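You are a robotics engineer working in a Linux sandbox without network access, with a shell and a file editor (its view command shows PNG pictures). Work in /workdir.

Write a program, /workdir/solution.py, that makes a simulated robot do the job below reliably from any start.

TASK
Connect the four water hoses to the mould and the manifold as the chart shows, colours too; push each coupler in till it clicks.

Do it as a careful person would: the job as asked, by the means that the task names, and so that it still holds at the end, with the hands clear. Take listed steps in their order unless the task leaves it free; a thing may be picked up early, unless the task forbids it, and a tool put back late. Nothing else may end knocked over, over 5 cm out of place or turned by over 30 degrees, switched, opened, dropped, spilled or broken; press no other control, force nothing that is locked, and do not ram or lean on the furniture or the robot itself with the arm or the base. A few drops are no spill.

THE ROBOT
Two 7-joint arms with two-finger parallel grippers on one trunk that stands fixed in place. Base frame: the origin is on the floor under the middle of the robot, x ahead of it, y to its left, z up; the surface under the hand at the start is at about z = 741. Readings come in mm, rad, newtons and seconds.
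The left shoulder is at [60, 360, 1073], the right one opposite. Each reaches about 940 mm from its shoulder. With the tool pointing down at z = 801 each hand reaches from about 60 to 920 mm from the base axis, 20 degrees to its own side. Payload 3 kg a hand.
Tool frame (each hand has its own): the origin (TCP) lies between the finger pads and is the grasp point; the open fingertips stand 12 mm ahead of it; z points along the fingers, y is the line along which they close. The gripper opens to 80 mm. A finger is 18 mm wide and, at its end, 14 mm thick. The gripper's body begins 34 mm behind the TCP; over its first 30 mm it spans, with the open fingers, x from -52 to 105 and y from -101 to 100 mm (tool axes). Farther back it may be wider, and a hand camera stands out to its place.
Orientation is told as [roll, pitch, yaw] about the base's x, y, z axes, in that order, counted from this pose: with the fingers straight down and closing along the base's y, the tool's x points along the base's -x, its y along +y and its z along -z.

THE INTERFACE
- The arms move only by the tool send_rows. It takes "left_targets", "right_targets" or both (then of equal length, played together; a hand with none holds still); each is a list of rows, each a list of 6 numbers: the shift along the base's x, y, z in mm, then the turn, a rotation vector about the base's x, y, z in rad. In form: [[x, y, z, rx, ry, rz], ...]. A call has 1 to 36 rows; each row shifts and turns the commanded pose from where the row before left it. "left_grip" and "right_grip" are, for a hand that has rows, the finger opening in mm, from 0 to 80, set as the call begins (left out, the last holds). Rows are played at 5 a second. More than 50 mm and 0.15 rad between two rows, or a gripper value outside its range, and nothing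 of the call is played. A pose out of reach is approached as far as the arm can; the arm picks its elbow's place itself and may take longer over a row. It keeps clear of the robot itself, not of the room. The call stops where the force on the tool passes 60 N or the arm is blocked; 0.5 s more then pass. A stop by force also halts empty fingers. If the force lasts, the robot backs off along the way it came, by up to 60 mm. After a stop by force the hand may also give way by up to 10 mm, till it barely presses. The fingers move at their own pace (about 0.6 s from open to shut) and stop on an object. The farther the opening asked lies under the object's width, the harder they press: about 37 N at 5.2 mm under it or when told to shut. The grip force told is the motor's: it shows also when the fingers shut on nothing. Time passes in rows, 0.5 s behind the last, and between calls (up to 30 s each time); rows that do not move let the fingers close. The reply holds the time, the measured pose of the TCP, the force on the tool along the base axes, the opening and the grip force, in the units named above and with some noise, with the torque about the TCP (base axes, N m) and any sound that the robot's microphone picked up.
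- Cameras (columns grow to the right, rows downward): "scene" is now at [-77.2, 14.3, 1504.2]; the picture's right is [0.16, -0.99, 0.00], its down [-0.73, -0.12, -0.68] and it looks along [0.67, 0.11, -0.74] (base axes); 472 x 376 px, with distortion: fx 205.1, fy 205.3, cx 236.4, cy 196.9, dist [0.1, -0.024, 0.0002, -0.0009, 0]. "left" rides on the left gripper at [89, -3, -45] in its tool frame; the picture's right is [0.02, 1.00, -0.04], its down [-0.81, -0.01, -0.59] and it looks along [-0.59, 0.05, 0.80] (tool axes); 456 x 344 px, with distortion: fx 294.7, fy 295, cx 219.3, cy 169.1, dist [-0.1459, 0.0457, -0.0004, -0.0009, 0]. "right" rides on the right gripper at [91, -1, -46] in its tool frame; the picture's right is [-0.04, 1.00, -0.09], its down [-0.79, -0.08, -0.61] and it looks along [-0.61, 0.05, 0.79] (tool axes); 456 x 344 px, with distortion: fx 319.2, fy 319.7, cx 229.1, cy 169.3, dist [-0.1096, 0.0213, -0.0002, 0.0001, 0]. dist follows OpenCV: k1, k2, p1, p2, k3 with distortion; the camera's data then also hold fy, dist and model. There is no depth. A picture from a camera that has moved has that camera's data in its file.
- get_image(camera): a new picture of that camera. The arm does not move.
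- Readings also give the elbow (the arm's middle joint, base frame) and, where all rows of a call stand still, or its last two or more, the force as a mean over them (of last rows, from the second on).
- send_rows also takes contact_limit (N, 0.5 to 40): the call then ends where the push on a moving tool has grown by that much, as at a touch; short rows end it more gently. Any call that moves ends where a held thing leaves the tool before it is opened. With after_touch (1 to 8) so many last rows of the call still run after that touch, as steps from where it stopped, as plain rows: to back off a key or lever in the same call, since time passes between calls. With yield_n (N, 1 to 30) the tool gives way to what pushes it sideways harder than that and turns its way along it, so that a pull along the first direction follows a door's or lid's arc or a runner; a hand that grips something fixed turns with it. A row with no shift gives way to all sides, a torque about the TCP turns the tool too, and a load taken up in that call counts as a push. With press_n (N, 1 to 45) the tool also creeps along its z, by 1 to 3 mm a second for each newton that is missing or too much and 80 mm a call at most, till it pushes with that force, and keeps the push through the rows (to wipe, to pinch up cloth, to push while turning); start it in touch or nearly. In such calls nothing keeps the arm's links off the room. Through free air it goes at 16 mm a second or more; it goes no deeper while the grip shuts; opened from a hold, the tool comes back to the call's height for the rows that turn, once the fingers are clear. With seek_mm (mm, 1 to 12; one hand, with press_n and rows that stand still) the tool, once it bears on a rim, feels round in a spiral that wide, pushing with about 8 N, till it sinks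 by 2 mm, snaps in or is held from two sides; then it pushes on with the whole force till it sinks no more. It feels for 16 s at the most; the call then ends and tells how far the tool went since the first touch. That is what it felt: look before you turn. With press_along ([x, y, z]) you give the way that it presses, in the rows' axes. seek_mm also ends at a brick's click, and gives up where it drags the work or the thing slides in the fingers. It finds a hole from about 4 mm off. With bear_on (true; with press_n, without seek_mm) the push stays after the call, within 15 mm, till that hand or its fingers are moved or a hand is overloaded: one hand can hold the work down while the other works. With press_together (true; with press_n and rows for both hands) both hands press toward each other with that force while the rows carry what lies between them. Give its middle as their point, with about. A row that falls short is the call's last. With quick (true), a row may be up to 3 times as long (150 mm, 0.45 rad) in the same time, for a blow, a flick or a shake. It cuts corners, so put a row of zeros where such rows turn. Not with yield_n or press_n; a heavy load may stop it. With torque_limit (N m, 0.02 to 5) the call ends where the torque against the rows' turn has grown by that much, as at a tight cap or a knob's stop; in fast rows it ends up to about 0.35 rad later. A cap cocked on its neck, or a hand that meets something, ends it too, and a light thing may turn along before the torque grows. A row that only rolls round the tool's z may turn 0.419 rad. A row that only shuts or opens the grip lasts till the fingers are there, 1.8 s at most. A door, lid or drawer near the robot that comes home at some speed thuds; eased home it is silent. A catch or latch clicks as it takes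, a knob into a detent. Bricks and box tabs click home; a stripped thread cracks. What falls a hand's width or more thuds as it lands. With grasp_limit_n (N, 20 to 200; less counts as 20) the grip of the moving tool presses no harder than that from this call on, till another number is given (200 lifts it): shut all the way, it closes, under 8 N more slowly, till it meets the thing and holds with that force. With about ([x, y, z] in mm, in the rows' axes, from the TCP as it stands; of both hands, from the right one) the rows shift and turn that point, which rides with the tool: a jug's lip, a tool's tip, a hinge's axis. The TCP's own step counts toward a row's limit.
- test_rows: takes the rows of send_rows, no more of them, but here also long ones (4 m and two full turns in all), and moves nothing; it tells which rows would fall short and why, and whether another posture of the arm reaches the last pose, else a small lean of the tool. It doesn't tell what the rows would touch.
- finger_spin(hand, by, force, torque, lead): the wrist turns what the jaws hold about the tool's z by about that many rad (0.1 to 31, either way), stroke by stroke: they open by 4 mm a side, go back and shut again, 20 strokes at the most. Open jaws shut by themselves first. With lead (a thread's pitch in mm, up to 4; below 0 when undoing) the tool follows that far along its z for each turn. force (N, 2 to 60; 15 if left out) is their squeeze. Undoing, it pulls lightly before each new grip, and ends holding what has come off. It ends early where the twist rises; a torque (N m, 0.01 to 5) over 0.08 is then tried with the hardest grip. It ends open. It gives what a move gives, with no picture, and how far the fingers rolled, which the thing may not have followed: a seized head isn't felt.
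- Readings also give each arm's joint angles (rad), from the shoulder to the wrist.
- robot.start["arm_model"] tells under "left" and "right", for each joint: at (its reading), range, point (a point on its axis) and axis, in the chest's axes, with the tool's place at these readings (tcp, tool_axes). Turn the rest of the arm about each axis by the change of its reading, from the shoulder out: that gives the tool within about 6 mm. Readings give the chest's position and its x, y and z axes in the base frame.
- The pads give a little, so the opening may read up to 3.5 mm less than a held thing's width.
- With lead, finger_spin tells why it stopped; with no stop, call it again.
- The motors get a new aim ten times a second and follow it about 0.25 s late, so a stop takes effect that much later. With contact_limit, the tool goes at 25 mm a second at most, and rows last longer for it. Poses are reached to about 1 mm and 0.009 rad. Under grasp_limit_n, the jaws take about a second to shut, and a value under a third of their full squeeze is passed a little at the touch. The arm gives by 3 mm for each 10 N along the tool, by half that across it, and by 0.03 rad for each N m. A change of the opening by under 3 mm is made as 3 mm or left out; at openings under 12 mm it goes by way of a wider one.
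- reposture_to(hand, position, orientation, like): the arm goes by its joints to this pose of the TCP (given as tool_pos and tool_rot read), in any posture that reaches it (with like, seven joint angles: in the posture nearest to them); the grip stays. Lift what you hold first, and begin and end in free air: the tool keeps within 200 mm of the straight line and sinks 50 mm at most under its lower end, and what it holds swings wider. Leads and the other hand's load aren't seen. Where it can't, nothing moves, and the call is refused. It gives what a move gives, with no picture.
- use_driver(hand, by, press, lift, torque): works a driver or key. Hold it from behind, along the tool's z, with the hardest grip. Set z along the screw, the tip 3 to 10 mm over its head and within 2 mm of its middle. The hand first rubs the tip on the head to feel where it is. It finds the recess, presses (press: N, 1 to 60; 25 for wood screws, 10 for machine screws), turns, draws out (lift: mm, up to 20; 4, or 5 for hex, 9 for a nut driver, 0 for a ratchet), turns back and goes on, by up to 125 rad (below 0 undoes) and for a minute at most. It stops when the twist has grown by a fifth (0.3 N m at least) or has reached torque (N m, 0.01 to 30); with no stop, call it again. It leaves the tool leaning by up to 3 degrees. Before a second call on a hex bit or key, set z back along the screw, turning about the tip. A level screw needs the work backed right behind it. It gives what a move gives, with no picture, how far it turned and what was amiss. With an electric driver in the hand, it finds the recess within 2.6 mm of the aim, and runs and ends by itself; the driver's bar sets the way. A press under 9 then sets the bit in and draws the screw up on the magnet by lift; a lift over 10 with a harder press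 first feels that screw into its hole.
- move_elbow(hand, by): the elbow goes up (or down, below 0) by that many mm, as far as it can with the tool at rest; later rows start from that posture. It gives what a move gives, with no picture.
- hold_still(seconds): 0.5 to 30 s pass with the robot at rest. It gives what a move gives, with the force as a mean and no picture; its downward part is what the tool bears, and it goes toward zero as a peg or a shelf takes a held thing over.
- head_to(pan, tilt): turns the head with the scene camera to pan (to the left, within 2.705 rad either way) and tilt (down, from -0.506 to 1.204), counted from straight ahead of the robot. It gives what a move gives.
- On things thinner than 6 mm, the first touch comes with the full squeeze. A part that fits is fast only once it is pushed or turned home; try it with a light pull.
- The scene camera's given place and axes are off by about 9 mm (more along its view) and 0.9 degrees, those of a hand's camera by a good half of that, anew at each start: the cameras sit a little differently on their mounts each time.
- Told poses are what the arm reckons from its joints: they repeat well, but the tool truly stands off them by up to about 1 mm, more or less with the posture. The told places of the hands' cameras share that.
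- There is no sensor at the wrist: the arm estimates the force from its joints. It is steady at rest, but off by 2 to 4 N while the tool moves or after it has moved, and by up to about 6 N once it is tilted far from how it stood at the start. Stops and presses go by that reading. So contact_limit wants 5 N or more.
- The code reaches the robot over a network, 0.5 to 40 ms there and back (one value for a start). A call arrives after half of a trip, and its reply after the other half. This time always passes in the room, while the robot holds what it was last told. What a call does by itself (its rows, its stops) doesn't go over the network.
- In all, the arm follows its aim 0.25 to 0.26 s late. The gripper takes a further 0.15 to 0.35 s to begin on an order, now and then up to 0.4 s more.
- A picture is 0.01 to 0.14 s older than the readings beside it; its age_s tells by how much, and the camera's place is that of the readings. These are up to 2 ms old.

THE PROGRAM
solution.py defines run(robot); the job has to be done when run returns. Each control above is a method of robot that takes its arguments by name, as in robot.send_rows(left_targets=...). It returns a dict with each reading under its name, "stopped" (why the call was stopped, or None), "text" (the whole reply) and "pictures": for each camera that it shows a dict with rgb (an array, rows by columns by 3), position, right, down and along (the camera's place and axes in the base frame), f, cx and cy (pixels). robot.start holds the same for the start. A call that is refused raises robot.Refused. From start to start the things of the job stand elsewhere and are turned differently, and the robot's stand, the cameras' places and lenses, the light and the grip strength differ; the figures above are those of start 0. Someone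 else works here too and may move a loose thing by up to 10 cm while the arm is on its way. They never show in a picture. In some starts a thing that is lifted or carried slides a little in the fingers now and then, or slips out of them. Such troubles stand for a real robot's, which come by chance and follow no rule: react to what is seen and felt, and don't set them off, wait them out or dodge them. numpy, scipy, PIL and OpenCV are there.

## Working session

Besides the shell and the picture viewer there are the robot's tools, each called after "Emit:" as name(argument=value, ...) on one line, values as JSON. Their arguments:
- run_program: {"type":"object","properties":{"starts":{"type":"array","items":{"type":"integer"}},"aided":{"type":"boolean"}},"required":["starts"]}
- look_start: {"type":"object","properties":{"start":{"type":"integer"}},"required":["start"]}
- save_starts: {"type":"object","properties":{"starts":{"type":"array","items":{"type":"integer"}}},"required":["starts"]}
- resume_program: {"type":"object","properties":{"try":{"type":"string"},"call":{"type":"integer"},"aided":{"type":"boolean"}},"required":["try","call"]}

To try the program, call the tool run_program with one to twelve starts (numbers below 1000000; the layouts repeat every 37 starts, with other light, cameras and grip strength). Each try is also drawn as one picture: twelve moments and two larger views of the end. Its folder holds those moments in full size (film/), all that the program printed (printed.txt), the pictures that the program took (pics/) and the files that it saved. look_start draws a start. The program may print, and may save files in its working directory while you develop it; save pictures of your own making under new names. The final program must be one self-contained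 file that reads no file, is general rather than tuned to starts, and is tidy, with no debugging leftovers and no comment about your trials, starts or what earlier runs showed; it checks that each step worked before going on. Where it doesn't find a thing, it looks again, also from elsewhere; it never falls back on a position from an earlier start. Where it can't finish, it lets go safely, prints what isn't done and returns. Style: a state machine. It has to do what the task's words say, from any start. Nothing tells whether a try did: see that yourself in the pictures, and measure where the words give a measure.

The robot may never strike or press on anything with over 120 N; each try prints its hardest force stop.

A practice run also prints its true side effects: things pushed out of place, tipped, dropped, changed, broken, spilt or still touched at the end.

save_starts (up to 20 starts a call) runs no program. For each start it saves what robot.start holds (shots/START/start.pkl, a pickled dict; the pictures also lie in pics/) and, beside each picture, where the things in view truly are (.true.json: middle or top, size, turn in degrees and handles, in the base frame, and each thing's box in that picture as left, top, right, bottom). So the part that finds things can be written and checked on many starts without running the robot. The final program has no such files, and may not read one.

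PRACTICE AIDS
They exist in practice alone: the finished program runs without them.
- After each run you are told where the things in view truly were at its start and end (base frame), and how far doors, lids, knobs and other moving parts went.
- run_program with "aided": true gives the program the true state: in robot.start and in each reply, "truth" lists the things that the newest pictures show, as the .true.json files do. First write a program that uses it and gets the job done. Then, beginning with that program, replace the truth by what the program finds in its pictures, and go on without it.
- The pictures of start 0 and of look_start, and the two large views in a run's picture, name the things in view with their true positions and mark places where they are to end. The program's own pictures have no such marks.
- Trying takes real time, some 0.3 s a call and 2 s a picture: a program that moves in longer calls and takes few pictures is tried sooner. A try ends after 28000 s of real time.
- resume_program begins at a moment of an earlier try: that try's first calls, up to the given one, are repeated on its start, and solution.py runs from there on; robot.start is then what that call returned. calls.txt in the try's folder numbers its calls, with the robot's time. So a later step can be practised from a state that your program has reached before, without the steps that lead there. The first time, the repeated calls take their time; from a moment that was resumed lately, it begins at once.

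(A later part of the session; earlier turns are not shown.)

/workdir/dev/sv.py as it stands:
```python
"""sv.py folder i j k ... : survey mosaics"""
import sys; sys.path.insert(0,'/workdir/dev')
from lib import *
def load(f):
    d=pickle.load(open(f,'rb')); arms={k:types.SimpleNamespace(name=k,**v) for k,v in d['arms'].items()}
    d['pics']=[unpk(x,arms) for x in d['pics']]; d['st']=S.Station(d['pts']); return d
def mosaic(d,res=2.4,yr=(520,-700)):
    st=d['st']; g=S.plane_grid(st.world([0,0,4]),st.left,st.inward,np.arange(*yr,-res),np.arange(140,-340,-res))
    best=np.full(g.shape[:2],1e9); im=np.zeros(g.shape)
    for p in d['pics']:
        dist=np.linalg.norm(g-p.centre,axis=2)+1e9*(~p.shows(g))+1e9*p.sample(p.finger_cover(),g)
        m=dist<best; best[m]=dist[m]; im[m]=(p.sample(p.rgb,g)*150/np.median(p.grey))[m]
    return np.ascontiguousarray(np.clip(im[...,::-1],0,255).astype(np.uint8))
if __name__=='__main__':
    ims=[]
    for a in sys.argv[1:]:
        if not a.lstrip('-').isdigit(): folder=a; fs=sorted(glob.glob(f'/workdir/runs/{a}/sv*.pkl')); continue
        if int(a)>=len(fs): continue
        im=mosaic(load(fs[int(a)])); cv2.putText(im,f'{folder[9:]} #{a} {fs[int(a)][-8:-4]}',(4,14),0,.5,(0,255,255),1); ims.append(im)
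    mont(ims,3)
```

```bash
cd /workdir && cat src/60_plan.py
```

```text
# ---------------------------------------------------------------- choosing the next move

GRIP_BACK, GRIP_RISE, GRIP_OPENING = 4.0, 7.3, 29.0     # the TCP from a coupler's middle; the open fingers
LEANS = (25 * DEG, 33 * DEG)
CARRY_HEIGHT, LAY_HEIGHT = 95.0, 19.0
FREE_DEPTH = 130.0                  # from here to the front the hand may turn as it likes
ROOM = 7.0                          # that the hand keeps from fixed parts
GOOD_ENOUGH, HOPELESS, SHIFT_COST = 1.1, 30.0, 0.4      # costs of moves
SHIFT_SAMPLES = 400
# Ways to a port: how deep they begin, how deep and how far aside they pass, the share of the turn made by then.
PLAIN_WAYS = [(FREE_DEPTH, FREE_DEPTH, 0, 1.0), (260, 260, 0, 0.5)]
ALL_WAYS = [(begin, depth, aside, share) for depth in (FREE_DEPTH, 190, 250, 310) for begin in {FREE_DEPTH, depth}
            for aside in (0, -100, 100, -200, 200) for share in (0.0, 0.5, 1.0)]


def grip_on(arm, coupler, lean, near_heading):
    """The pose that grips a coupler, with the wrist turned as near to near_heading as may be."""
    point = coupler.centre - GRIP_BACK * direction(coupler.heading) + GRIP_RISE * UP
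    return arm.facing(point, near_heading + wrap(coupler.heading - near_heading), lean + coupler.rise)


def pinch_on(arm, point, heading, lean, bench_z):
    """The pose that grips a hose at this point, the fingertips just clear of the bench."""
    lowest = bench_z + 0.5 + 12 * np.cos(lean) + 9 * abs(np.sin(lean))
    return arm.facing(at_height(point, max(point[2] + 1, lowest)), heading, lean)


@dataclass(eq=False)
class Hold:
    """A way to take a hose at a node of its chain: by a coupler, or else by a piece of the hose itself."""
    cost: float
    arm: Arm
    pose: Pose
    node: int
    coupler: Coupler = None
    piece: np.ndarray = None


@dataclass(eq=False)
class Move:
    """Take hold at grasp and follow route: to plug the coupler into port, or with no port to lay it down there."""
    cost: float
    hold: Hold
    grasp: Pose
    route: list
    port: int = None


class Planner:
    """Weighs the moves for one hose that is to join two ports, the left one first."""

    def __init__(self, hose, ports, others, station, seated, arms, failures, chance):
        self.hose, self.ports, self.station, self.seated = hose, ports, station, seated
        self.arms, self.failures, self.chance = arms, failures, chance
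        self.nodes = np.r_[[hose.couplers[0].centre], resampled(hose.path, NODES - 2), [hose.couplers[1].centre]]
        self.chain = station.flat(self.nodes)
        self.obstacles = np.concatenate([np.zeros(0)] + [station.flat(other.outline()) for other in others])

    def place_in_line(self):
        """A begun hose comes before the others, a long one before a short one, and left before right."""
        return self.hose.anchor is None, -HOSE_LENGTHS[self.hose.colour], self.ports, -self.chain.imag.mean()

    def best_moves(self, shifts_made):
        """Moves, the best first; the more shifts were made in a row, the less another is wanted."""
        plugs = list(self.plugs())
        yield from self.ranked(move for move in plugs if move.cost < GOOD_ENOUGH)
        shifts = self.shifts(SHIFT_COST * (1 + shifts_made))
        yield from self.ranked([*shifts, *(move for move in plugs if move.cost >= GOOD_ENOUGH)])

    def ranked(self, moves):
        """The passable moves, the cheapest first, and only a few for each hold."""
        holds = []
        for move in sorted(moves, key=lambda move: move.cost):
            if move.cost < HOPELESS and holds.count(move.hold) < 3 and self.is_passable(move):
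                holds.append(move.hold)
                yield move

    # ---- what the hand needs

    def room(self, arm, pose, opening=GRIP_OPENING, also_seated=()):
        return self.station.room(arm.outline(pose, opening), [*self.seated, *also_seated])

    def leeway(self, pose, own=()):
        """How far the open fingers keep from the other hoses, and from these points of the hose itself."""
        offsets = np.r_[self.obstacles, own] - self.station.flat(pose.point)
        offsets = offsets * np.exp(1j * (self.station.heading - pose.yaw))
        outside = np.maximum(np.abs(offsets.real) - 12, np.abs(offsets.imag) - GRIP_OPENING / 2 - 14)
        return outside.min(initial=99) - HOSE_RADIUS

    def is_passable(self, move):
        """Whether the hand gets along the route; the first lift is made higher if that helps."""
        if all(map(move.hold.arm.within_reach, move.route)):
            for lift in (45.0, 115.0):
                move.route[0] = move.grasp.shifted(lift * UP)
                if all(self.room(move.hold.arm, pose, 20) > ROOM - 2 for pose in poses_along(move.route, 15, 0.15)):
                    return True
        return False

    def way_back(self, trail):
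        """Poses that lead back along the trail till there is free bench under the hand."""
        for count in range(len(trail) - 1, 0, -1):
            for pose in poses_along([trail[count], trail[count - 1]], 15, 0.3):
                if FREE_DEPTH - 5 < -self.station.flat(pose.point).real < BENCH_DEPTH - 35 and self.leeway(pose) > 12:
                    return trail[count:-1][::-1] + [pose]
        return trail[:-1][::-1]

    # ---- where the hose can be taken

    def hold_cost(self, arm, pose, node):
        """How poor a hold this is; None if it is none."""
        far_parts = self.hose.outline(beyond=70, from_share=node / (NODES - 1))
        leeway = self.leeway(pose, self.station.flat(far_parts))
        failures = sum(np.linalg.norm(pose.point - point) < 15 for point in self.failures)
        if leeway > -2 and failures < 2 and arm.within_reach(pose) and self.room(arm, pose) > ROOM:
            return 0.4 * ramp(leeway, 6, -2) + failures + np.linalg.norm(pose.point - arm.shoulder) / 4000
        return None

    def coupler_holds(self):
        for (node, coupler), arm in itertools.product(zip((0, NODES - 1), self.hose.couplers), self.arms):
            for lean in LEANS if coupler in self.hose.in_sight else ():
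                pose = grip_on(arm, coupler, lean, 0.0)
                cost = self.hold_cost(arm, pose, node)
                if cost is not None:
                    yield Hold(cost, arm, pose, node, coupler=coupler)
                    break

    def hose_holds(self):
        last = NODES - 3 if self.hose.anchor is None else NODES - 7
        for node, arm, side in itertools.product(range(2, last + 1), self.arms, (0, np.pi)):
            point = self.nodes[node]
            piece = resampled(self.nodes[node - 1:node + 2], 9)[2:-2]
            along = heading_of(piece[-1] - piece[0]) + side
            for skew, lean in itertools.product((0, 25, -25), (0, 15, -15, 30)):
                pose = pinch_on(arm, point, along + skew * DEG, lean * DEG, self.station.bench_z)
                cost = self.hold_cost(arm, pose, node) if self.chain[node].real > 10 - BENCH_DEPTH else None
                if cost is not None:
                    cost += 0.25 + 0.03 * min(node, NODES - 1 - node) + abs(skew) / 80 + abs(lean) / 80
                    yield Hold(cost, arm, pose, node, piece=piece)
                    break

    # ---- what comes of a move

    def pairing(self, chain, anchor):
        """(port, turn) for the first and the last coupler that leave the hose in a plain arc, with least turning."""
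        first_angle, *_, last_angle = link_angles(chain)
        options = []
        for (first, last), bend in ((self.ports, np.pi), (self.ports[::-1], -np.pi)):
            for whole_turns in (-1, 0, 1) if anchor is None else (0,) if anchor == last else ():
                turn = wrap(-last_angle) + 2 * np.pi * whole_turns
                options.append(((first, turn + last_angle - first_angle - bend), (last, turn)))
        return min(options, key=lambda ends: sum(turn ** 2 for _, turn in ends))

    def awkwardness(self, chain, anchor):
        """How hard it would be to take the chain's first coupler and plug it in."""
        station = self.station
        port, turn = self.pairing(chain, anchor)[0]
        couplers = Coupler("", station.spot(chain[0], HEX_FLAT), station.heading - turn), station.seated_coupler(port)
        grips = {arm: [grip_on(arm, coupler, LEANS[0], coupler.heading) for coupler in couplers] for arm in self.arms}
        served = any(all(map(arm.within_reach, grips[arm])) and arm.can_face(couplers[0].heading) for arm in grips)
        arm, grip = self.arms[0], grips[self.arms[0]][0]
        margin = min(10 + 0.2 * np.abs(self.chain[[0, -1]] - chain[0]).min(), 30)
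        tightest = min(self.room(arm, grip, also_seated=[anchor]) - ROOM, self.leeway(grip, chain[4:]) + 2)
        cost = ((not served) + ramp(tightest, margin, 0) + ramp(tightest, 0, -40) + 2 * ramp(abs(turn), 2.4, 4.4)
                + 2 * ramp(-chain[0].real, BENCH_DEPTH - 15 - margin, BENCH_DEPTH + 10))
        return cost * (1.5 if anchor is None else 3)

    def risks(self, history, held):
        """For each chain, the cost of what may go amiss on its way."""
        ends, ys = history[..., [0, -1]], self.station.port_ys
        depth, steps = -ends.real, np.diff(ends, axis=0)
        over_edge = ramp(depth.max(0) - np.maximum(depth[0] + 3, BENCH_DEPTH - 40), 0, 40)
        port_gap = np.where((ends.imag > ys.min() - 55) & (ends.imag < ys.max() + 70), np.minimum(depth, 40), 40)
        into_ports = ramp(port_gap[0] - port_gap.min(0), 5, 40)
        towed = np.maximum((steps * np.exp(-1j * np.angle(history[1:, :, [1, -2]] - ends[1:]))).real, 0).sum(0)
        pushed = np.abs(steps).sum(0) - towed
        trailing = np.abs(held[:, None] - [0, NODES - 1]) > 3
        angles = link_angles(history[1:])
        curl = np.ptp(angles, axis=2)
        kink = (ramp(np.abs(np.diff(angles)).max((0, 2)), 36 * DEG, 70 * DEG)
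                + 2 * ramp(curl.max(0) - np.maximum(curl[0], 215 * DEG), 0, 100 * DEG))
        overhang = ramp(-history[-1].real.min(1), BENCH_DEPTH, BENCH_DEPTH + 100)
        return (((4 * over_edge + into_ports + towed / 2000 + pushed / 200) * trailing).sum(1) + 2 * kink + overhang
                + HOPELESS * self.overstretched(history, held))

    def overstretched(self, history, held):
        if self.hose.anchor is None:
            return False
        pull = np.abs(history[:, np.arange(len(held)), held] - self.chain[-2])
        length = np.cumsum(np.abs(np.diff(self.chain))[-2::-1])[::-1][held]
        return pull.max(0) > np.maximum(length - 35, pull[0] + 3)

    def follow(self, chains, held, places, turns=None):
        """The history of chains whose held nodes are led through places; with turns, the first link turns so."""
        aims = np.full((LEG_STEPS * (places.shape[1] - 1), *chains.shape), np.nan, complex)
        aims[:, np.arange(len(chains)), held] = stepped(places)
        if turns is not None:
            aims[..., 1] = aims[..., 0] + (chains[:, 1] - chains[:, 0]) * np.exp(1j * stepped(turns))
        if self.hose.anchor is not None:
            aims[..., -2:] = self.chain[-2:]
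        return slide(chains, aims)

    def plug_ways(self, chains, ways):
        """For each chain, (cost, port, places, turns) of each of the ways to plug its first coupler in."""
        ports, places, turns = [], [], []
        for chain in chains:
            port, turn = self.pairing(chain, self.hose.anchor)[0]
            start, mouth = chain[0], 1j * self.station.port_ys[port]
            for begin, depth, aside, share in ways:
                ports.append(port)
                places.append([start, complex(min(start.real, -begin), start.imag), mouth + complex(-depth, aside),
                               mouth - FREE_DEPTH, mouth - HEX_FRONT])
                turns.append(turn * np.array([0, 0, share, 1, 1]))
        places, turns, held = np.array(places), np.array(turns), np.zeros(len(ports), int)
        history = self.follow(np.repeat(chains, len(ways), axis=0), held, places, turns)
        costs = self.risks(history, held) + np.hypot(np.abs(np.diff(places)), 60 * np.diff(turns)).sum(1) / 3000
        if self.hose.anchor is None:
            costs += [self.awkwardness(chain[::-1], port) for chain, port in zip(history[-1], ports)]
        options = list(zip(costs, ports, places[:, :-1], turns[:, :-1]))
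        return [options[first:first + len(ways)] for first in range(0, len(options), len(ways))]

    # ---- the moves

    def moves(self, cost, hold, places, turns, port=None):
        """The move that leads a hold through the places with these turns, if the wrist allows it."""
        arm, heading = hold.arm, wrap(hold.arm.heading(hold.pose))
        for start in (heading, heading + 2 * np.pi * arm.side):
            if all(map(arm.can_face, start + turns)):
                grasp = arm.facing(hold.pose.point, start, hold.pose.pitch)
                route = [arm.facing(self.station.spot(place, CARRY_HEIGHT), start + turn, grasp.pitch)
                         for place, turn in zip(places, turns)]
                return [Move(cost + hold.cost, hold, grasp, route, port)]
        return []

    def plugs(self):
        """Moves that plug a coupler in."""
        for node, holds in itertools.groupby(self.coupler_holds(), key=lambda hold: hold.node):
            options = self.plug_ways([self.chain[::-1] if node else self.chain], ALL_WAYS)[0]
            for hold, (cost, port, places, turns) in itertools.product(holds, options):
                if hold.arm.within_reach(self.plug_pose(hold, port)):
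                    stretch = np.linalg.norm(self.station.ports[port] - hold.arm.shoulder)
                    yield from self.moves(cost + stretch / 4000, hold, places, turns, port)

    def plug_pose(self, hold, port):
        return grip_on(hold.arm, self.station.seated_coupler(port, gap=-12), hold.pose.pitch, self.station.heading)

    def shifts(self, base_cost):
        """Moves that lay the hose elsewhere, weighed by how well it could be plugged in from there."""
        holds = list(self.hose_holds())
        holds += list(self.coupler_holds()) * (1 + len(holds) // 3)
        if not holds:
            return
        holds = self.chance.choice(holds, SHIFT_SAMPLES)
        held = np.array([hold.node for hold in holds])
        places = np.array([self.shift_places(self.chain[node]) for node in held])
        history = self.follow(np.tile(self.chain, (len(holds), 1)), held, places)
        angles = link_angles(history)[:, np.arange(len(holds)), np.minimum(held, NODES - 2)]
        turns = (np.unwrap(angles, axis=0) - angles[0])[::LEG_STEPS].T * [0, 0, 1, 1]
        results = self.follow(history[-1], held, np.full((len(holds), 2), np.nan))[-1]
        costs = (base_cost + self.risks(history, held) + np.abs(np.diff(places)).sum(1) / 3000
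                 + ramp(np.abs(results - history[-1]).max(1), 8, 50) + self.prospects(results))
        for cost, hold, way, turning in zip(costs, holds, places, turns):
            if abs(way[-1] - way[0]) > 30:
                yield from self.moves(cost, hold, way, turning)

    def shift_places(self, start):
        """The corners of a random way from start to the free bench."""
        ys = [start.imag, *self.station.port_ys[list(self.ports)]]
        goal = complex(-self.chance.uniform(FREE_DEPTH, BENCH_DEPTH - 35),
                       np.clip(self.chance.uniform(min(ys) - 300, max(ys) + 300), *BENCH_SIDES))
        detours = np.maximum(self.chance.uniform(-200, 200, 2), 0)
        entry = complex(min(start.real, -FREE_DEPTH - detours[0]), start.imag)
        middle = (entry + goal) / 2
        return [start, entry, complex(min(middle.real, -FREE_DEPTH - detours[1]), middle.imag), goal]

    def prospects(self, chains):
        """For each chain, the cost of going on from there."""
        if self.hose.anchor is not None:
            return np.array([self.awkwardness(chain, self.hose.anchor) for chain in chains])
        either_end = np.r_[chains, chains[:, ::-1]]
        costs = [self.awkwardness(chain, None) + min(cost for cost, *_ in options)
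                 for chain, options in zip(either_end, self.plug_ways(either_end, PLAIN_WAYS))]
        return np.reshape(costs, (2, -1)).min(0)
```

```bash
cd /workdir && cat src/70_job.py; cat dev/hooks.py
```

```text
# ---------------------------------------------------------------- the job

PARK = np.array([380.0, 520.0, 1130.0])     # of the left hand; the right one's is opposite
MOULD_LOOKS = [(450, 60), (450, 220), (450, -100), (560, 60), (350, 60), (560, 260), (560, -140), (350, 260)]
# In the station's frame: x, y, z and the tool's yaw, pitch and roll in degrees.
PORT_LOOKS = [(-110, 0, 185, 0, -10, 0), (-75, 0, 110, 0, -13, 0), (-115, 70, 145, -35, -13, 0),
              (-115, -70, 145, 35, -13, 0), (-75, 25, 145, 0, -13, 25), (-75, -25, 145, 0, -13, -25),
              (-65, 0, 95, 0, -33, 0), (-70, 0, 185, 0, 12, 0)]
CHART_LOOKS = [(-50, 0), (-130, 0), (-50, 100), (-50, -100), (-130, 160), (-130, -160)]
MANIFOLD_LOOKS = [(-110, -215), (-110, -300), (-160, -260), (-80, -260), (-140, -380)]
SURVEY_LOOKS = {"left": [(-50, 330), (-95, 0)], "right": [(-50, -540), (-95, -290)]}
SURVEY_SHIFTS = [(0, 0), (60, 70), (-70, -60)]
WIDE_OPEN, TOW_LIMIT = 80.0, 15.0           # mm; N
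PUSH_DEPTHS, PULL_DEPTH = (10, 14, 16), 2.0     # the arm is a spring of about 3.3 N for each mm
MOST_MOVES, MOST_SETBACKS = 45, 30


class Job:
    """The state machine: each state does one step, checks it and returns the next state."""

    def __init__(self, robot):
        self.robot = robot
        self.sounds = []
        self.arms = self.left, self.right = [Arm(robot, name, self.sounds) for name in ("left", "right")]
        self.arm = self.left
        self.station = self.circuit = self.planner = self.move = None
        self.sightings = []
        self.planners = []
        self.chance = np.random.default_rng(0)
        self.held = None            # the coupler in the fingers, and the hand's pose when it was there
        self.trail = []             # the poses passed since the fingers closed
        self.target = None          # port, colour, and where the TCP is when that coupler is home
        self.seated = {}            # port: colour
        self.unsure = {}            # port: (gap, colour) of a coupler that is in it but perhaps not home
        self.failures = []          # where a hold came to nothing
        self.moves = self.shifts = self.setbacks = self.vain_surveys = 0

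    def run(self):
        state = self.find_mould
        while state:
            try:
                state = state()
            except (Setback, self.robot.Refused) as trouble:
                print(f"Setback: {trouble}")
                self.setbacks += 1
                state = self.recover if self.setbacks <= MOST_SETBACKS else self.finish
            except GiveUp as trouble:
                print(f"Giving up: {trouble}")
                state = self.finish

    # ---- helpers

    def rise(self, arm):
        if arm.pose.point[2] < ROUGH_BENCH_Z + 190:
            arm.go(arm.pose.at(at_height(arm.pose.point, ROUGH_BENCH_Z + 200)), step=20)

    def park(self, arm):
        place = PARK * [1, arm.side, 1]
        if np.linalg.norm(arm.pose.point - place) > 20:
            self.rise(arm)
            arm.go(arm.pose.at(place))
        if np.linalg.norm(arm.pose.point - place) > 20 or arm.is_twisted:
            arm.untwist(place)

    def use(self, arm):
        """Work with this arm, the other one out of its way."""
        self.park(self.left if arm is self.right else self.right)
        self.arm = arm
        return arm

    def look_from(self, arm, x, y, z, yaw, pitch, roll=0):
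        pose = Pose(self.station.world([x, y, z]), self.station.heading + yaw * DEG, pitch * DEG, roll * DEG)
        if not arm.go(pose) and arm.is_twisted:
            self.park(arm)
            arm.go(pose.at(at_height(pose.point, PARK[2])), pose)
        return arm.look()

    def measure_ports(self, arm, middle, wanted):
        """Look at the ports round y = middle from all sides, and fit their places and the camera's mount."""
        for aside in (0, -30, 30):
            for x, y, *rest in PORT_LOOKS:
                picture = self.look_from(arm, x, y + middle + aside, *rest)
                holes = [locate_hole(picture, port, self.station.left) for port in self.station.ports]
                self.sightings += [(picture, port, pixel) for port, pixel in enumerate(holes) if pixel is not None]
                ports, misses = adjust(self.station.ports, self.sightings, self.arms)
                self.station = Station(ports)
            good = [port for (picture, port, _), miss in zip(self.sightings, misses) if picture.arm is arm and miss < 1]
            if all(good.count(port) >= 3 for port in wanted):
                return
        raise GiveUp("the ports cannot be measured")

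    def close_on(self, least, most):
        self.trail = [self.arm.pose]
        if not least < self.arm.set_grip(0) < most:
            raise Setback(f"the fingers closed to {self.arm.width:.1f} mm")

    def strain(self, depth):
        """Aim so far into the port and ease off again; returns how far the hand went."""
        arm, inward = self.arm, self.station.inward
        start = arm.pose.point
        free = arm.play([[*(depth / 6 * inward), 0, 0, 0]] * 6 + arm.REST * 2)
        went = (arm.pose.point - start) @ inward
        if free:
            arm.play([[*((went - depth) / 2 * inward), 0, 0, 0]] * 2 + arm.REST)
        return went

    def let_go(self, way):
        """Open a little, draw the fingers clear along way, then open wide and rise."""
        arm = self.arm
        arm.set_grip(max(GRIP_OPENING + 1, arm.width + 8))
        self.trail = []
        arm.go(arm.pose.shifted(way), step=12)
        arm.set_grip(WIDE_OPEN)
        self.rise(arm)

    def put_down(self):
        """Lay what the hand holds on free bench, and raise the hand."""
        arm, trail = self.arm, self.trail
        if len(trail) > 1 and arm.width > 3:
            arm.go(*self.planner.way_back(trail + [arm.pose]), step=5, turn=0.1, contact_limit=TOW_LIMIT)
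            arm.go(arm.pose.at(at_height(arm.pose.point, self.station.bench_z + LAY_HEIGHT)), step=5, contact_limit=8)
        if trail:
            self.let_go(40 * UP)
        self.rise(arm)

    # ---- states

    def find_mould(self):
        arm = self.use(self.left)
        for x, y in MOULD_LOOKS:
            arm.go(Pose(np.array([x, y, ROUGH_BENCH_Z + 360]), 0.0, -10 * DEG), grip=WIDE_OPEN)
            row = find_port_row(arm.look())
            if row is not None:
                self.station, self.sightings = Station(row), []
                self.measure_ports(arm, 20, range(6))
                return self.study_chart
        raise GiveUp("the mould is not to be seen")

    def study_chart(self):
        for x, y in CHART_LOOKS:
            self.circuit = read_chart(self.look_from(self.left, x, y, 290, 0, -38))
            if self.circuit and tuple(colour for colour, *_ in self.circuit) == HOSES:
                return self.find_manifold
        raise GiveUp("the chart cannot be read")

    def find_manifold(self):
        arm, station = self.use(self.right), self.station
        arm.go(Pose(station.world([-150, -250, 300]), station.heading, 0.0), grip=WIDE_OPEN)
        found = {}
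        for x, y in MANIFOLD_LOOKS:
            picture = self.look_from(arm, x, y, 185, 0, -10)
            for socket in find_sockets(picture, station.world([0, -350, PORT_HEIGHT]), station.left, 180):
                found.setdefault(label_colour(picture, socket, station.left), socket)
            if "blue" in found and "red" in found:
                self.station = Station(np.r_[station.ports[:6], [found["blue"], found["red"]]])
                self.measure_ports(arm, self.station.port_ys[5:].mean() + 18, (6, 7))
                return self.survey
        raise GiveUp("the manifold is not to be seen")

    def survey(self):
        """Look over the whole bench and check the couplers that are in."""
        pictures = []
        shift = SURVEY_SHIFTS[self.vain_surveys % len(SURVEY_SHIFTS)]
        for arm in sorted(self.arms, key=lambda arm: arm is not self.arm):
            here = self.station.local(self.use(arm).pose.point)
            for x, y in sorted(np.add(SURVEY_LOOKS[arm.name], shift), key=lambda look: abs(look[1] - here[1])):
                pictures.append(self.look_from(arm, x, y, 390, -180 * arm.side, 30))
        self.check_seats(pictures)
        if len(self.seated) == len(self.station.ports):
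            return self.finish
        if self.moves >= MOST_MOVES:
            raise GiveUp("too many attempts")
        if self.unsure:
            return self.grip_in_port
        self.planners = self.plan_for(Bench(pictures, self.station, self.seated))
        return self.choose

    def check_seats(self, pictures):
        """A coupler is seated if it snapped in, is still there and cannot be the one that was heard to pop."""
        present = {}
        for colour, *ports in self.circuit:
            for port in ports:
                gap, clarity = seat_gap(pictures, self.station, port, colour)
                if clarity > (0.3 if port in self.seated else 0.55):
                    present[port] = gap, colour
        kept = {port: colour for port, colour in self.seated.items() if port in present}
        self.seated = {} if self.sounds.count("pop") > len(self.seated) - len(kept) else kept
        self.unsure = {port: state for port, state in present.items() if port not in self.seated}
        self.sounds.clear()

    def plan_for(self, bench):
        """A planner for each hose that is still to be connected."""
        loose, connected = {}, []
        for colour in COLOURS:
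            pairs = [tuple(ports) for wanted, *ports in self.circuit if wanted == colour]
            free, begun, done = ([pair for pair in pairs if sum(port in self.seated for port in pair) == count]
                                 for count in range(3))
            anchors = {port: pair for pair in begun for port in pair if port in self.seated}
            connected += [bench.connected_hose(colour, pair) for pair in done]
            for hose in bench.loose_hoses(colour, anchors, len(free)):
                loose[hose] = anchors.get(hose.anchor) or min(free)
        return [Planner(hose, sorted(pair, key=lambda port: -self.station.port_ys[port]),
                        [other for other in [*loose, *connected] if other is not hose],
                        self.station, self.seated, self.arms, self.failures, self.chance)
                for hose, pair in loose.items()]

    def choose(self):
        """Choose the next move; if a coupler is missing or nothing can be done, look again from elsewhere."""
        seen = len(self.seated) + sum(len(planner.hose.in_sight) for planner in self.planners)
        if seen == len(self.station.ports) or self.vain_surveys:
            for self.planner in sorted(self.planners, key=Planner.place_in_line):
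                for move in itertools.islice(self.planner.best_moves(self.shifts), 40):
                    if self.arm_can_do(move):
                        self.move, self.vain_surveys = move, 0
                        self.moves += 1
                        return self.take_coupler if move.hold.coupler else self.take_hose
            self.failures.clear()
        self.vain_surveys += 1
        if self.vain_surveys > 2 * len(SURVEY_SHIFTS):
            raise GiveUp("no loose coupler can be found or reached")
        return self.survey

    def arm_can_do(self, move):
        poses = [move.grasp.shifted(200 * UP), move.grasp, *move.route]
        if move.port is not None:
            poses.append(self.planner.plug_pose(move.hold, move.port))
        return self.use(move.hold.arm).can_go(*poses)

    def take_coupler(self):
        """Measure the coupler from close by, and grip it."""
        arm, move, expected = self.arm, self.move, self.move.hold.coupler
        arm.must_go(move.grasp.shifted(200 * UP), move.grasp.shifted(110 * UP), grip=GRIP_OPENING)
        high = arm.look()
        hidden = np.maximum(self.station.cover(high, self.seated), high.finger_cover())
        found = [coupler for _, coupler in find_couplers(high, expected.centre[2], hidden)
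                 if coupler.colour == expected.colour and np.linalg.norm(coupler.centre - expected.centre) < 14
                 and abs(wrap(coupler.heading - expected.heading)) < 20 * DEG]
        if not found:
            raise Setback("the coupler is not where it was")
        arm.must_go(move.grasp.shifted(45 * UP), step=15)
        coupler, match = fit_coupler(found[0], [high, arm.look()], (4, 4, 6, 0.15, 0.1, 0.2, 0.02))
        if match < 0.68 or np.linalg.norm((coupler.centre - expected.centre)[:2]) > 14:
            raise Setback("the coupler is not to be seen clearly")
        if abs(coupler.rise) < 5 * DEG and coupler.centre[2] < expected.centre[2] + 1.5:
            coupler = replace(coupler, centre=at_height(coupler.centre, expected.centre[2]), rise=0.0)

        grasp = grip_on(arm, coupler, move.grasp.pitch, arm.heading(move.grasp))
        grasp.pitch = min(grasp.pitch, 36 * DEG)
        if self.planner.room(arm, grasp) < 3:
            grasp.pitch = move.grasp.pitch
        arm.must_go(grasp.shifted(28 * UP), step=8)
        arm.trim(0.8)
        arm.must_go(grasp, step=5, contact_limit=10)
        arm.trim()
        self.close_on(15, 21)
        pose = arm.pose
        across = pose.axes[:, 1]
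        centre = coupler.centre - across * ((coupler.centre - pose.point) @ across)
        self.held = replace(coupler, centre=centre, heading=arm.heading(pose)), pose
        return self.carry

    def take_hose(self):
        """Find the piece of hose from two sides, and grip it."""
        arm, move, bench_z = self.arm, self.move, self.station.bench_z
        arm.must_go(move.grasp.shifted(200 * UP), grip=WIDE_OPEN)
        pictures = []
        for aside in (-30, 30):
            arm.must_go(move.grasp.shifted(115 * UP + aside * move.grasp.axes[:, 1]))
            pictures.append(arm.look())
        shift = locate_hose(pictures, self.planner.hose.colour, move.hold.piece, bench_z)
        if shift is None:
            raise Setback("the hose is not where it was")
        grasp = pinch_on(arm, move.hold.piece.mean(0) + shift, arm.heading(move.grasp), move.grasp.pitch, bench_z)
        if self.planner.room(arm, grasp) < 2:
            raise Setback("there is no room to grip the hose")
        arm.must_go(grasp.shifted(100 * UP), grasp.shifted(30 * UP), step=15, grip=GRIP_OPENING)
        if not arm.go(grasp, step=5, contact_limit=8) and arm.pose.point[2] > grasp.point[2] + 3:
            raise Setback("the fingers met something beside the hose")
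        self.close_on(3, 12)
        return self.carry

    def carry(self):
        arm, width = self.arm, self.arm.width
        for pose in self.move.route:
            arm.must_go(pose, step=10, turn=0.1, contact_limit=TOW_LIMIT)
            self.trail.append(pose)
            if arm.width < width - 3.5:
                raise Setback("it slipped out of the fingers")
        return self.lay_down if self.move.port is None else self.line_up

    def lay_down(self):
        arm = self.arm
        arm.go(arm.aim.at(at_height(arm.aim.point, self.station.bench_z + LAY_HEIGHT)), step=5, contact_limit=8)
        self.let_go(40 * UP)
        self.shifts += 1
        return self.survey

    def line_up(self):
        """See how the coupler sits in the fingers, and bring its spigot before the port."""
        arm, station = self.arm, self.station
        picture = arm.look()
        pose = arm.pose
        coupler, match = fit_coupler(self.held[0].carried(self.held[1], pose), [picture], (3, 1, 3, 0.02, 0.02, 0.3, 0.001))
        if match < 0.85:
            raise Setback("the coupler has slid in the fingers")
        level = Pose(pose.point, pose.yaw + wrap(station.heading - coupler.heading),
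                     np.clip(pose.pitch - coupler.rise, 20 * DEG, 38 * DEG))
        mouth = level.shifted(station.ports[self.move.port] - coupler.carried(pose, level).point(TIP))
        self.target = self.move.port, coupler.colour, mouth.point + (TIP - HEX_FRONT) * station.inward
        self.trail.append(mouth.shifted(-30 * station.inward + 10 * UP))
        arm.must_go(self.trail[-1], step=12)
        arm.must_go(mouth.shifted(-5 * station.inward), step=5, contact_limit=TOW_LIMIT)
        arm.trim()
        return self.push_in

    def grip_in_port(self):
        """Take hold of a coupler that is in its port but perhaps not home."""
        station = self.station
        self.moves += 1
        port, (gap, colour) = self.unsure.popitem()
        coupler = station.seated_coupler(port, colour, max(gap, 0))
        arm = self.use(min(self.arms, key=lambda arm: np.linalg.norm(arm.shoulder - coupler.centre)))
        grasp = grip_on(arm, coupler, LEANS[0], station.heading)
        arm.must_go(grasp.shifted(150 * UP - 25 * station.inward), grip=GRIP_OPENING)
        arm.must_go(grasp.shifted(30 * UP - 5 * station.inward), step=15)
        arm.must_go(grasp, step=5, contact_limit=10)
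        arm.trim()
        self.close_on(15, 21)
        self.target = port, colour, grasp.point + max(gap, 0) * station.inward
        return self.push_home

    def push_in(self):
        """Feel for the hole and push."""
        arm, inward = self.arm, self.station.inward
        for _ in range(2):
            arm.play(arm.REST * 3, press_n=30, press_along=inward.tolist(), seek_mm=5)
            if self.sounds[-1:] == ["snap"]:
                return self.release
            if arm.width < 12:
                raise Setback("it slipped out of the fingers")
            if (self.target[2] - arm.pose.point) @ inward < 8:
                return self.push_home
        raise Setback("the spigot did not find the hole")

    def push_home(self):
        """Push harder and harder till the coupler snaps in; one that was in already must bear a light pull."""
        for depth in PUSH_DEPTHS:
            self.strain(depth)
            if self.sounds[-1:] == ["snap"]:
                return self.release
        was_in = len(self.trail) == 1
        if was_in and self.strain(-PULL_DEPTH) > -PULL_DEPTH / 2:
            return self.release
        raise Setback("the coupler did not snap in")

    def release(self):
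        port, colour, _ = self.target
        self.seated[port] = colour
        self.shifts = 0
        self.let_go(45 * UP - 12 * self.station.inward)
        return self.survey

    def recover(self):
        if self.move:
            self.failures.append(self.move.grasp.point)
        self.put_down()
        return self.survey if self.station and len(self.station.ports) == 8 else self.find_mould

    def finish(self):
        try:
            self.put_down()
            for arm in self.arms:
                self.park(arm)
        except self.robot.Refused as trouble:
            print(f"The hands could not be parked: {trouble}")
        names = [*"123456", "SUPPLY", "RETURN"]
        undone = [f"{colour} hose to {names[port]}" for colour, *ports in self.circuit or () for port in ports
                  if port not in self.seated]
        if self.circuit and not undone:
            print("All four hoses are connected.")
        else:
            print("Not done:", ", ".join(undone) or "all four hoses")


def run(robot):
    Job(robot).run()


# ================= dev hooks
import pickle, time, traceback
np.set_printoptions(precision=1, suppress=True, linewidth=200)
_L = open('log.txt', 'w'); _J = None; _T = {}; _N = [0]
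def log(*a): print(*a, file=_L, flush=True)
def _c(c): return f"{c.colour[:3]}{_J.station.local(c.centre)} h{wrap(c.heading-_J.station.heading)/DEG:.1f} r{c.rise/DEG:.1f} ro{c.roll/DEG:.0f} s{c.scale:.3f}"
def _pk(p): return dict(p.__dict__, arm=p.arm.name, maps=None, grey=None, rgb=np.clip(p.rgb.round(), 1, 255).astype(np.uint8))
def _arms(): return {a.name: dict(mount_error=a.mount_error, camera_axes=a.camera_axes, camera_place=a.camera_place) for a in _J.arms}
class _R:
    def __init__(s, r): s.r = r; s.start = r.start; s.Refused = r.Refused; s.n = 0; s.truth = []
    def __getattr__(s, k):
        def f(**kw):
            s.n += 1; o = getattr(s.r, k)(**kw)
            if k in ('send_rows', 'reposture_to'):
                a = kw.get('hand') or ('left' if 'left_targets' in kw else 'right')
                print(s.n, k[:4], a[0], *o[a+'_joint angles'], '|', *o[a+'_tool_pos'], '|', *o[a+'_force'], '|', o[a+'_width'], file=_Q, flush=True)
                if k != 'send_rows': log('    reposture', a)
                if 'press_n' in kw and not o.get('heard'): log('    ', [l for l in o['text'].split('\n') if not re.match('left|right|chest|head|clock|heard', l)])
            if o.get('truth'): s.truth = o['truth']
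            if k == 'test_rows':
                if 'fall short' in o['text']: log('    test:', o['text'][:160])
            elif k != 'get_image' and (o.get('stopped') or o.get('heard') or 'press_n' in kw):
                a = _J.arm.name
                log(f"    call {s.n} stopped={str(o.get('stopped')).split('): ')[-1].split('; the comm')[0]} heard={o.get('heard')} F={o.get(a+'_force')} at {_J.station.local(o[a+'_tool_pos']) if _J.station else ''} w={o[a+'_width']}")
            return o
        return f
_fit = fit_coupler
def fit_coupler(g, ps, spread):
    c, q = _fit(g, ps, spread)
    t = [(_J.station.local(t['centre']), round(wrap((t['yaw']+90)*DEG-_J.station.heading)/DEG), t['tilt']) for t in _J.robot.truth if 'coupler' in t['name'] and 'yaw' in t and np.linalg.norm(t['centre']-c.centre) < 12]
    log('    fit', _c(g), '->', _c(c), f'q{q:.2f}', *(t[0] if t else ()))
    pickle.dump(dict(pts=_J.station.ports, arms=_arms(), pics=[_pk(p) for p in ps], guess=g.__dict__, fit=c.__dict__), open(f'fit{_J.robot.n:04d}.pkl', 'wb'))
    return c, q
_BM = Bench.__init__
def _bm(s, ps, st, seated):
    pickle.dump(dict(pts=st.ports, arms=_arms(), pics=[_pk(p) for p in ps], seated=dict(seated), failures=list(_J.failures)), open(f'sv{_J.robot.n:04d}.pkl', 'wb')); _BM(s, ps, st, seated)
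Bench.__init__ = _bm
_lh = locate_hose
def locate_hose(ps, c, piece, z):
    r = _lh(ps, c, piece, z); log('    hose', _J.station.local(piece.mean(0)), r); return r
MOST_MOVES, MOST_SETBACKS = 22, 6
_G = []; _sg = seat_gap; _Q = open('joints.txt', 'w')
def seat_gap(ps, st, port, c):
    g, q = _sg(ps, st, port, c)
    if q > 0.15: _G.append(f'{port}:{g:.1f}/{q:.2f}')
    return g, q
def print(*a, **k):
    import builtins
    builtins.print(*([str(x)[:70] for x in a] if not k else a), **k)
def _wrap(name):
    f = getattr(Job, name)
    def g(s):
        t = time.process_time(); n = s.robot.n
        try: r = f(s)
        except Exception as e:
            log(f'{n} {name} RAISED', repr(e), s.station.local(s.arm.pose.point) if s.station else ''); raise
        x = ''
        if name == 'survey': x = ' '.join(_G); _G.clear()
        if name == 'choose' and r != s.survey:
            m = s.move; P = s.planner; st = s.station
            x = f"{m.hold.arm.name} {P.hose.colour} node {m.hold.node} anchor {P.hose.anchor} port {m.port} cost {m.cost:.1f} lean {m.grasp.pitch/DEG:.0f} route " + ' '.join(f"{st.local(p.point)[:2].round().astype(int)}@{(m.hold.arm.heading(p)-st.heading)/DEG:.0f}" for p in m.route)
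            pickle.dump(dict(chain=P.chain, colour=P.hose.colour, anchor=P.hose.anchor, node=m.hold.node, port=m.port, cost=m.cost, arm=m.hold.arm.name, places=np.array([st.flat(p.point) for p in m.route]), turns=np.array([p.yaw-m.grasp.yaw for p in m.route])), open(f'mv{n:04d}.pkl', 'wb'))
        if name in ('take_coupler', 'take_hose'): x = f'w {s.arm.width}'
        if name == 'line_up': x = f'at {s.station.local(s.arm.pose.point)} pitch {s.arm.pose.pitch/DEG:.1f} F {s.arm.force} w {s.arm.width}'
        if name not in ('carry', 'push_in', 'lay_down'): log(f"{n} {name} t={s.arm.reply['clock']:.0f} cpu{time.process_time()-t:.0f}", x)
        return r
    setattr(Job, name, g)
for _n in 'find_mould study_chart find_manifold survey choose take_coupler take_hose carry lay_down line_up grip_in_port push_in push_home recover finish'.split(): _wrap(_n)
def run(robot):
    global _J
    _J = Job(_R(robot))
    try: _J.run()
    except Exception: log(traceback.format_exc()); raise
    log('END moves', _J.moves, 'setbacks', _J.setbacks, 'seated', len(_J.seated))
```

```bash
cd /workdir && cat dev/lib.py dev/mv.py dev/hs.py dev/offline.py dev/lg.sh; cat src/40_ports.py | sed -n 1,75p; ls runs | tail -12; nproc
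```

```text
import sys,glob,pickle,types,numpy as np,cv2
def loadsrc():
    m=types.ModuleType('sol'); sys.modules['sol']=m
    for f in sorted(glob.glob('/workdir/src/*.py')): exec(compile(open(f).read(),f,'exec'),m.__dict__)
    return m
S=loadsrc()
def unpk(d,arms):
    p=S.Picture.__new__(S.Picture); p.__dict__.update(d); p.arm=arms[d['arm']]
    p.rgb=d['rgb'].astype(np.float32); p.grey=p.rgb.mean(2); p.maps=p._colour_maps(); return p
def data(folder):
    d=pickle.load(open(folder+'/data.pkl','rb'))
    arms={k:types.SimpleNamespace(name=k,**v) for k,v in d['arms'].items()}
    for k in ('chart','survey'): d[k]=[unpk(x,arms) for x in d[k]]
    d['first']=unpk(d['first'],arms); d['st']=S.Station(d['pts'][:6]); return d
def bgr(p,rot=True):
    a=np.clip(p.rgb[...,::-1],0,255).astype(np.uint8)
    return np.ascontiguousarray(a[::-1,::-1] if rot else a)
def mont(ims,cols,name='/workdir/v/m.png',sc=1):
    h=max(i.shape[0] for i in ims); w=max(i.shape[1] for i in ims)
    ims=[np.clip(i,0,255).astype(np.uint8) for i in ims]
    ims=[np.dstack([i]*3) if i.ndim==2 else i for i in ims]
    ims=[np.pad(i,((0,h-i.shape[0]+2),(0,w-i.shape[1]+2),(0,0))) for i in ims]
    while len(ims)%cols: ims.append(ims[0]*0)
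    o=np.vstack([np.hstack(ims[i:i+cols]) for i in range(0,len(ims),cols)])
    if sc!=1: o=cv2.resize(o,None,fx=sc,fy=sc,interpolation=cv2.INTER_AREA if sc<1 else cv2.INTER_CUBIC)
    cv2.imwrite(name,o)
import json
def frompng(f,arm=None,width=80.):
    j=json.load(open(f[:-4]+'.json')); j['rgb']=cv2.imread(f)[...,::-1]
    arm=arm or types.SimpleNamespace(name='x',mount_error=np.zeros(6)); arm.width=width
    return S.Picture(j,arm)
def overlay(p,c,half=70,sc=2):
    H,W=p.grey.shape; u=p.project(c.point(3.)).round().astype(int)
    gx,gy=np.meshgrid(np.arange(-half,half,1/sc)+u[0],np.arange(-half,half,1/sc)+u[1])
    im=cv2.remap((255*(bgr(p,False)/255.)**.7).astype(np.uint8),gx.astype(np.float32),gy.astype(np.float32),cv2.INTER_CUBIC)
    m=c.brass(p,np.c_[gx.ravel(),gy.ravel()],.3).reshape(gx.shape)>.5
    cv2.drawContours(im,cv2.findContours(m.astype(np.uint8),cv2.RETR_LIST,cv2.CHAIN_APPROX_NONE)[0],-1,(0,255,0),1)
    m=cv2.remap(p.finger_cover(),gx.astype(np.float32),gy.astype(np.float32),cv2.INTER_LINEAR)>.5
    cv2.drawContours(im,cv2.findContours(m.astype(np.uint8),cv2.RETR_LIST,cv2.CHAIN_APPROX_NONE)[0],-1,(255,255,0),1)
    return im
"""mv.py folder i j ... : survey after move i, with the chain before (white), route (yellow), prediction (green)"""
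import sys; sys.path.insert(0,'/workdir/dev')
from hs import *
def predict(m,st):
    P=S.Planner.__new__(S.Planner); P.chain=m['chain']; P.hose=types.SimpleNamespace(anchor=m['anchor'])
    places=np.array([[P.chain[m['node']],*m['places'][1:]]]); turns=m['turns'][None]
    if m['port'] is not None:
        ch=P.chain[::-1] if m['node'] else P.chain
        return P.follow(ch[None],np.array([0]),np.c_[places,[-11.5+1j*st.port_ys[m['port']]]],np.c_[turns,turns[:,-1]])[-1,0][::-1]
    held=np.array([m['node']]); r=P.follow(P.chain[None],held,places)[-1]
    return P.follow(r,held,np.full((1,2),np.nan))[-1,0]
def moves(folder):
    svs=sorted(glob.glob(f'/workdir/runs/{folder}/sv*.pkl'))
    for f in sorted(glob.glob(f'/workdir/runs/{folder}/mv*.pkl')):
        nxt=[s for s in svs if s[-8:]>f[-8:]]
        if nxt: yield f[-8:-4],pickle.load(open(f,'rb')),nxt[0]
if __name__=='__main__':
    ims=[]
    for a in sys.argv[1:]:
        if not a.lstrip('-').isdigit(): folder=a; ms=list(moves(a)); continue
        if int(a)>=len(ms): continue
        n,m,f=ms[int(a)]; d=load(f); im=mosaic(d)
        cline(im,m['chain'],(255,255,255)); cline(im,m['places'],(0,255,255)); cline(im,predict(m,d['st']),(0,255,0))
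        cv2.putText(im,f"{folder[9:]} #{a} {n} {m['cost']:.1f}",(4,14),0,.5,(0,255,255),1); ims.append(im)
    mont(ims,3)
"""helpers: hoses of a survey, drawing"""
import sys; sys.path.insert(0,'/workdir/dev')
from sv import *
CIRCUIT=[('black',0,2),('black',1,4),('blue',3,6),('red',5,7)]
MATES={a:b for _,*p in CIRCUIT for a,b in (p,p[::-1])}
def hoses_of(d):
    bm=S.Bench(d['pics'],d['st'],d['seated']); out=[]
    for col in S.COLOURS:
        ports=[p for l in CIRCUIT if l[0]==col for p in l[1:] if p not in d['seated']]
        anchors=[MATES[p] for p in ports if MATES[p] in d['seated']]
        out+=list(bm.loose_hoses(col,anchors,(len(ports)-len(anchors))//2))
    return bm,out
def px(xy,res=2.4): 
    xy=np.atleast_2d(xy); return np.c_[(520-xy[:,1])/res,(140-xy[:,0])/res].round().astype(np.int32)
def line(im,xy,col,t=1): cv2.polylines(im,[px(xy)],False,col,t,cv2.LINE_AA)
def cline(im,z,col,t=1): line(im,np.c_[z.real,z.imag],col,t)
def initial():
    for f in sorted(glob.glob('/workdir/runs/010_*')+glob.glob('/workdir/runs/009_*')):
        try: d=data(f)
        except Exception: continue
        d['pics']=d['survey']; d['st']=S.Station(d['pts']); d['seated']={}; d['name']=f.split('_start')[1]; yield d
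"""closed loop of the planner on its own hose model: offline.py [names]"""
import sys; sys.path.insert(0,'/workdir/dev')
from hs import *
import time,os
DEG=S.DEG
rob=types.SimpleNamespace(start=pickle.load(open('/workdir/shots/0/start.pkl','rb')))
ARMS=[S.Arm(rob,n,[]) for n in ('left','right')]
def from_chain(st,col,ch,anchor,both=False):
    pts=np.array([st.spot(z,4) for z in ch])
    cs=[S.Coupler(col,st.spot(a,8.5),st.heading+np.angle(a-b)) for a,b in ((ch[0],ch[1]),(ch[-1],ch[-2]))]
    return S.Hose(pts[1:-1],cs,[] if both else cs if anchor is None else cs[:1],anchor)
def planners(st,loose,done,seated,rng,failures=()):
    out=[]
    for h in loose:
        pair=[tuple(p) for c,*p in CIRCUIT if c==h.colour and (h.anchor in p if h.anchor is not None else not set(p)&set(seated))][0]
        out.append(S.Planner(h,pair,[o for o in loose+done if o is not h],st,seated,ARMS,list(failures),rng))
    return out
COL=dict(black=(0,0,0),red=(0,0,255),blue=(255,80,0))
def draw(st,hoses):
    im=np.full((215,500,3),190,np.uint8); line(im,np.array([[-285,600],[-285,-800]]),(90,90,90))
    for (x0,x1),(y0,y1),_ in st.boxes(): cv2.rectangle(im,tuple(px([x0,y0])[0]),tuple(px([x1,y1])[0]),(90,90,90))
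    for h in hoses:
        line(im,st.local(h.path),COL[h.colour],2)
        for c in h.couplers: line(im,st.local(c.point(np.array([-25,20]))),(0,170,220),4)
    return im
def predict(P,m):
    st=P.station
    places=np.array([[P.chain[m.hold.node]]+[st.flat(p.point) for p in m.route[1:]]]); turns=np.array([[p.yaw-m.grasp.yaw for p in m.route]])
    if m.port is not None:
        ch=P.chain[::-1] if m.hold.node else P.chain
        return P.follow(ch[None],np.array([0]),np.c_[places,[-11.5+1j*st.port_ys[m.port]]],np.c_[turns,turns[:,-1]])[-1,0][::-1]
    held=np.array([m.hold.node]); r=P.follow(P.chain[None],held,places)[-1]
    return P.follow(r,held,np.full((1,2),np.nan))[-1,0]
if __name__=='__main__':
  if not os.path.exists('/tmp/init.pkl'): pickle.dump([(d['name'],d['st'],hoses_of(d)[1]) for d in initial()],open('/tmp/init.pkl','wb'))
  ims=[]
  for name,st,loose in pickle.load(open('/tmp/init.pkl','rb')):
    if sys.argv[1:] and name not in sys.argv[1:]: continue
    done=[];seated={};rng=np.random.default_rng(0);shifts=0;out=[];t=time.time()
    for it in range(18):
        if not loose: break
        P,m=next(((P,m) for P in sorted(planners(st,loose,done,seated,rng),key=S.Planner.place_in_line) for m in P.best_moves(shifts)),(None,None))
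        if m is None: out.append('STUCK'); break
        h=P.hose; r=predict(P,m)
        tag=f"{m.hold.arm.name[0].upper()}{h.colour[:3]}"+(f">{'123456SR'[m.port]}" if m.port is not None else f"~{m.hold.node}")+f":{m.cost:.1f}"; out.append(tag)
        im=draw(st,loose+done); line(im,st.local([p.point for p in m.route]),(255,255,255)); cline(im,r,(0,160,0)); cv2.putText(im,name+' '+tag,(4,14),0,.5,(0,0,0),1)
        if m.port is None or m.cost>1.1: ims.append(im)
        loose.remove(h)
        if m.port is None: shifts+=1; loose.append(from_chain(st,h.colour,r,h.anchor))
        else:
            shifts=0; seated[m.port]=h.colour
            (loose if h.anchor is None else done).append(from_chain(st,h.colour,r,m.port,h.anchor is not None))
    print(name,f'{time.time()-t:.0f}s',*out,flush=True)
  mont(ims[:28],4,sc=.75)
#!/bin/sh
# short log: numbered moves and troubles
for r in "$@"; do echo "== $r"; awk '/ choose .*route/{sub(/ choose t=[0-9]+ cpu[0-9]+/,""); gsub(/ anchor None| port None| lean 25| lean 0|route /,""); gsub(/  +/," "); gsub(/\[ /,"["); print "#" n++, $0; next} /RAISED|reposture|pop|END|thud|push_home|grip_in_port|Traceback|Error/{print substr($0,1,130)} /^    call/&&!/heard=snap|pop|thud/{print substr($0,1,12), substr($0,index($0,"heard"))}' runs/$r/log.txt; done
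# ---------------------------------------------------------------- ports

def find_port_row(picture):
    """Rough places of six brass sockets in an evenly spaced row, from left to right, or None."""
    blobs = blob_centres(cv2.morphologyEx(picture.maps["brass"], cv2.MORPH_CLOSE, np.ones((3, 3))), 20)
    if len(blobs) < 6:
        return None
    points = picture.on_level(blobs, ROUGH_BENCH_Z + PORT_HEIGHT)
    best, best_miss = None, 7.0
    for left, right in itertools.permutations(points, 2):
        span = left - right
        if span[1] > abs(span[0]) and abs(np.linalg.norm(span) / (5 * PORT_SPACING) - 1) < 0.18:
            row = np.linspace(left, right, 6)
            miss = np.linalg.norm(row[:, None] - points, axis=2).min(1).max()
            if miss < best_miss:
                best, best_miss = row, miss
    return best


def find_sockets(picture, middle, left, half_width):
    """Brass rings round a hole in the upright plane through middle, the clearest first."""
    columns, rows = np.arange(-half_width - 9, half_width + 9.1, 0.5), np.arange(-27, 27.1, 0.5)
    grid = plane_grid(middle, left, UP, columns, rows)
    brass = picture.sample(picture.maps["brass"], grid) * picture.shows(grid)
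    shine = brass * picture.sample(picture.grey, grid)
    radius = np.hypot(*np.meshgrid(*[np.arange(-9, 9.1, 0.5)] * 2))
    ring, hole = (radius > 6) & (radius < 8.6), radius < 4
    score = mean_under(brass, ring) * (1 - mean_under(shine, hole) / (mean_under(shine, ring) + 1))
    return [grid[row + 18, column + 18] for row, column in peaks(score, 0.4, 50)]


def locate_hole(picture, guess, left):
    """The pixel of a port's centre, about which its face is symmetric, or None."""
    sockets = find_sockets(picture, guess, left, 16) if picture.shows(guess, 8) else []
    if not sockets:
        return None
    angles = np.arange(32) * np.pi / 16
    rings = np.arange(3, 7.1, 0.4)[:, None, None] * (np.outer(np.cos(angles), left) + np.outer(np.sin(angles), UP))

    def colours(shift):
        pixels = picture.project(sockets[0] + shift[0] * left + shift[1] * UP + rings)
        return np.stack([ndimage.map_coordinates(picture.rgb[..., k], [pixels[..., 1], pixels[..., 0]], order=1,
                                                 output=float) for k in range(3)], -1)

    def asymmetry(shift):
        seen = colours(shift)
        return (seen[:, :16] - seen[:, 16:]).ravel()

    fit = least_squares(asymmetry, np.zeros(2), loss="soft_l1", f_scale=8, max_nfev=25)
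    contrast = colours(fit.x).mean(1).std(0).mean() + 1
    if np.sqrt(np.mean(fit.fun ** 2)) > 0.7 * contrast or np.linalg.norm(fit.x) > 4:
        return None
    return picture.project(sockets[0] + fit.x[0] * left + fit.x[1] * UP)


def adjust(points, sightings, arms):
    """Fit the ports' places and the cameras' mount errors to (picture, port index, pixel) sightings."""
    spread = np.tile([5.0, 5.0, 5.0, 0.01, 0.01, 0.01], len(arms))
    count = len(spread)

    def misses(x):
        for arm, error in zip(arms, x[:count].reshape(-1, 6)):
            arm.mount_error = error.copy()
        places = x[count:].reshape(-1, 3)
        seen = [picture.project(places[index]) - pixel for picture, index, pixel in sightings]
        off_row = Station(places).local(places)[:, [0, 2]] - [0, PORT_HEIGHT]
        return np.r_[np.ravel(seen) / 0.25, x[:count] / spread, (places - points).ravel() / 30, off_row.ravel() / 0.3]

    start = np.r_[np.ravel([arm.mount_error for arm in arms]), points.ravel()]
    fit = least_squares(misses, start, loss="soft_l1", f_scale=1.5, max_nfev=30,
                        x_scale=np.r_[spread, np.full(points.size, 5.0)])
    pixel_misses = np.linalg.norm(misses(fit.x)[:2 * len(sightings)].reshape(-1, 2), axis=1) * 0.25
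    return fit.x[count:].reshape(-1, 3), pixel_misses


010_start6
010_start7
010_start8
010_start9
011_start0
011_start5
012_start2
012_start5
013_start10
013_start2
013_start4
013_start5
2
```

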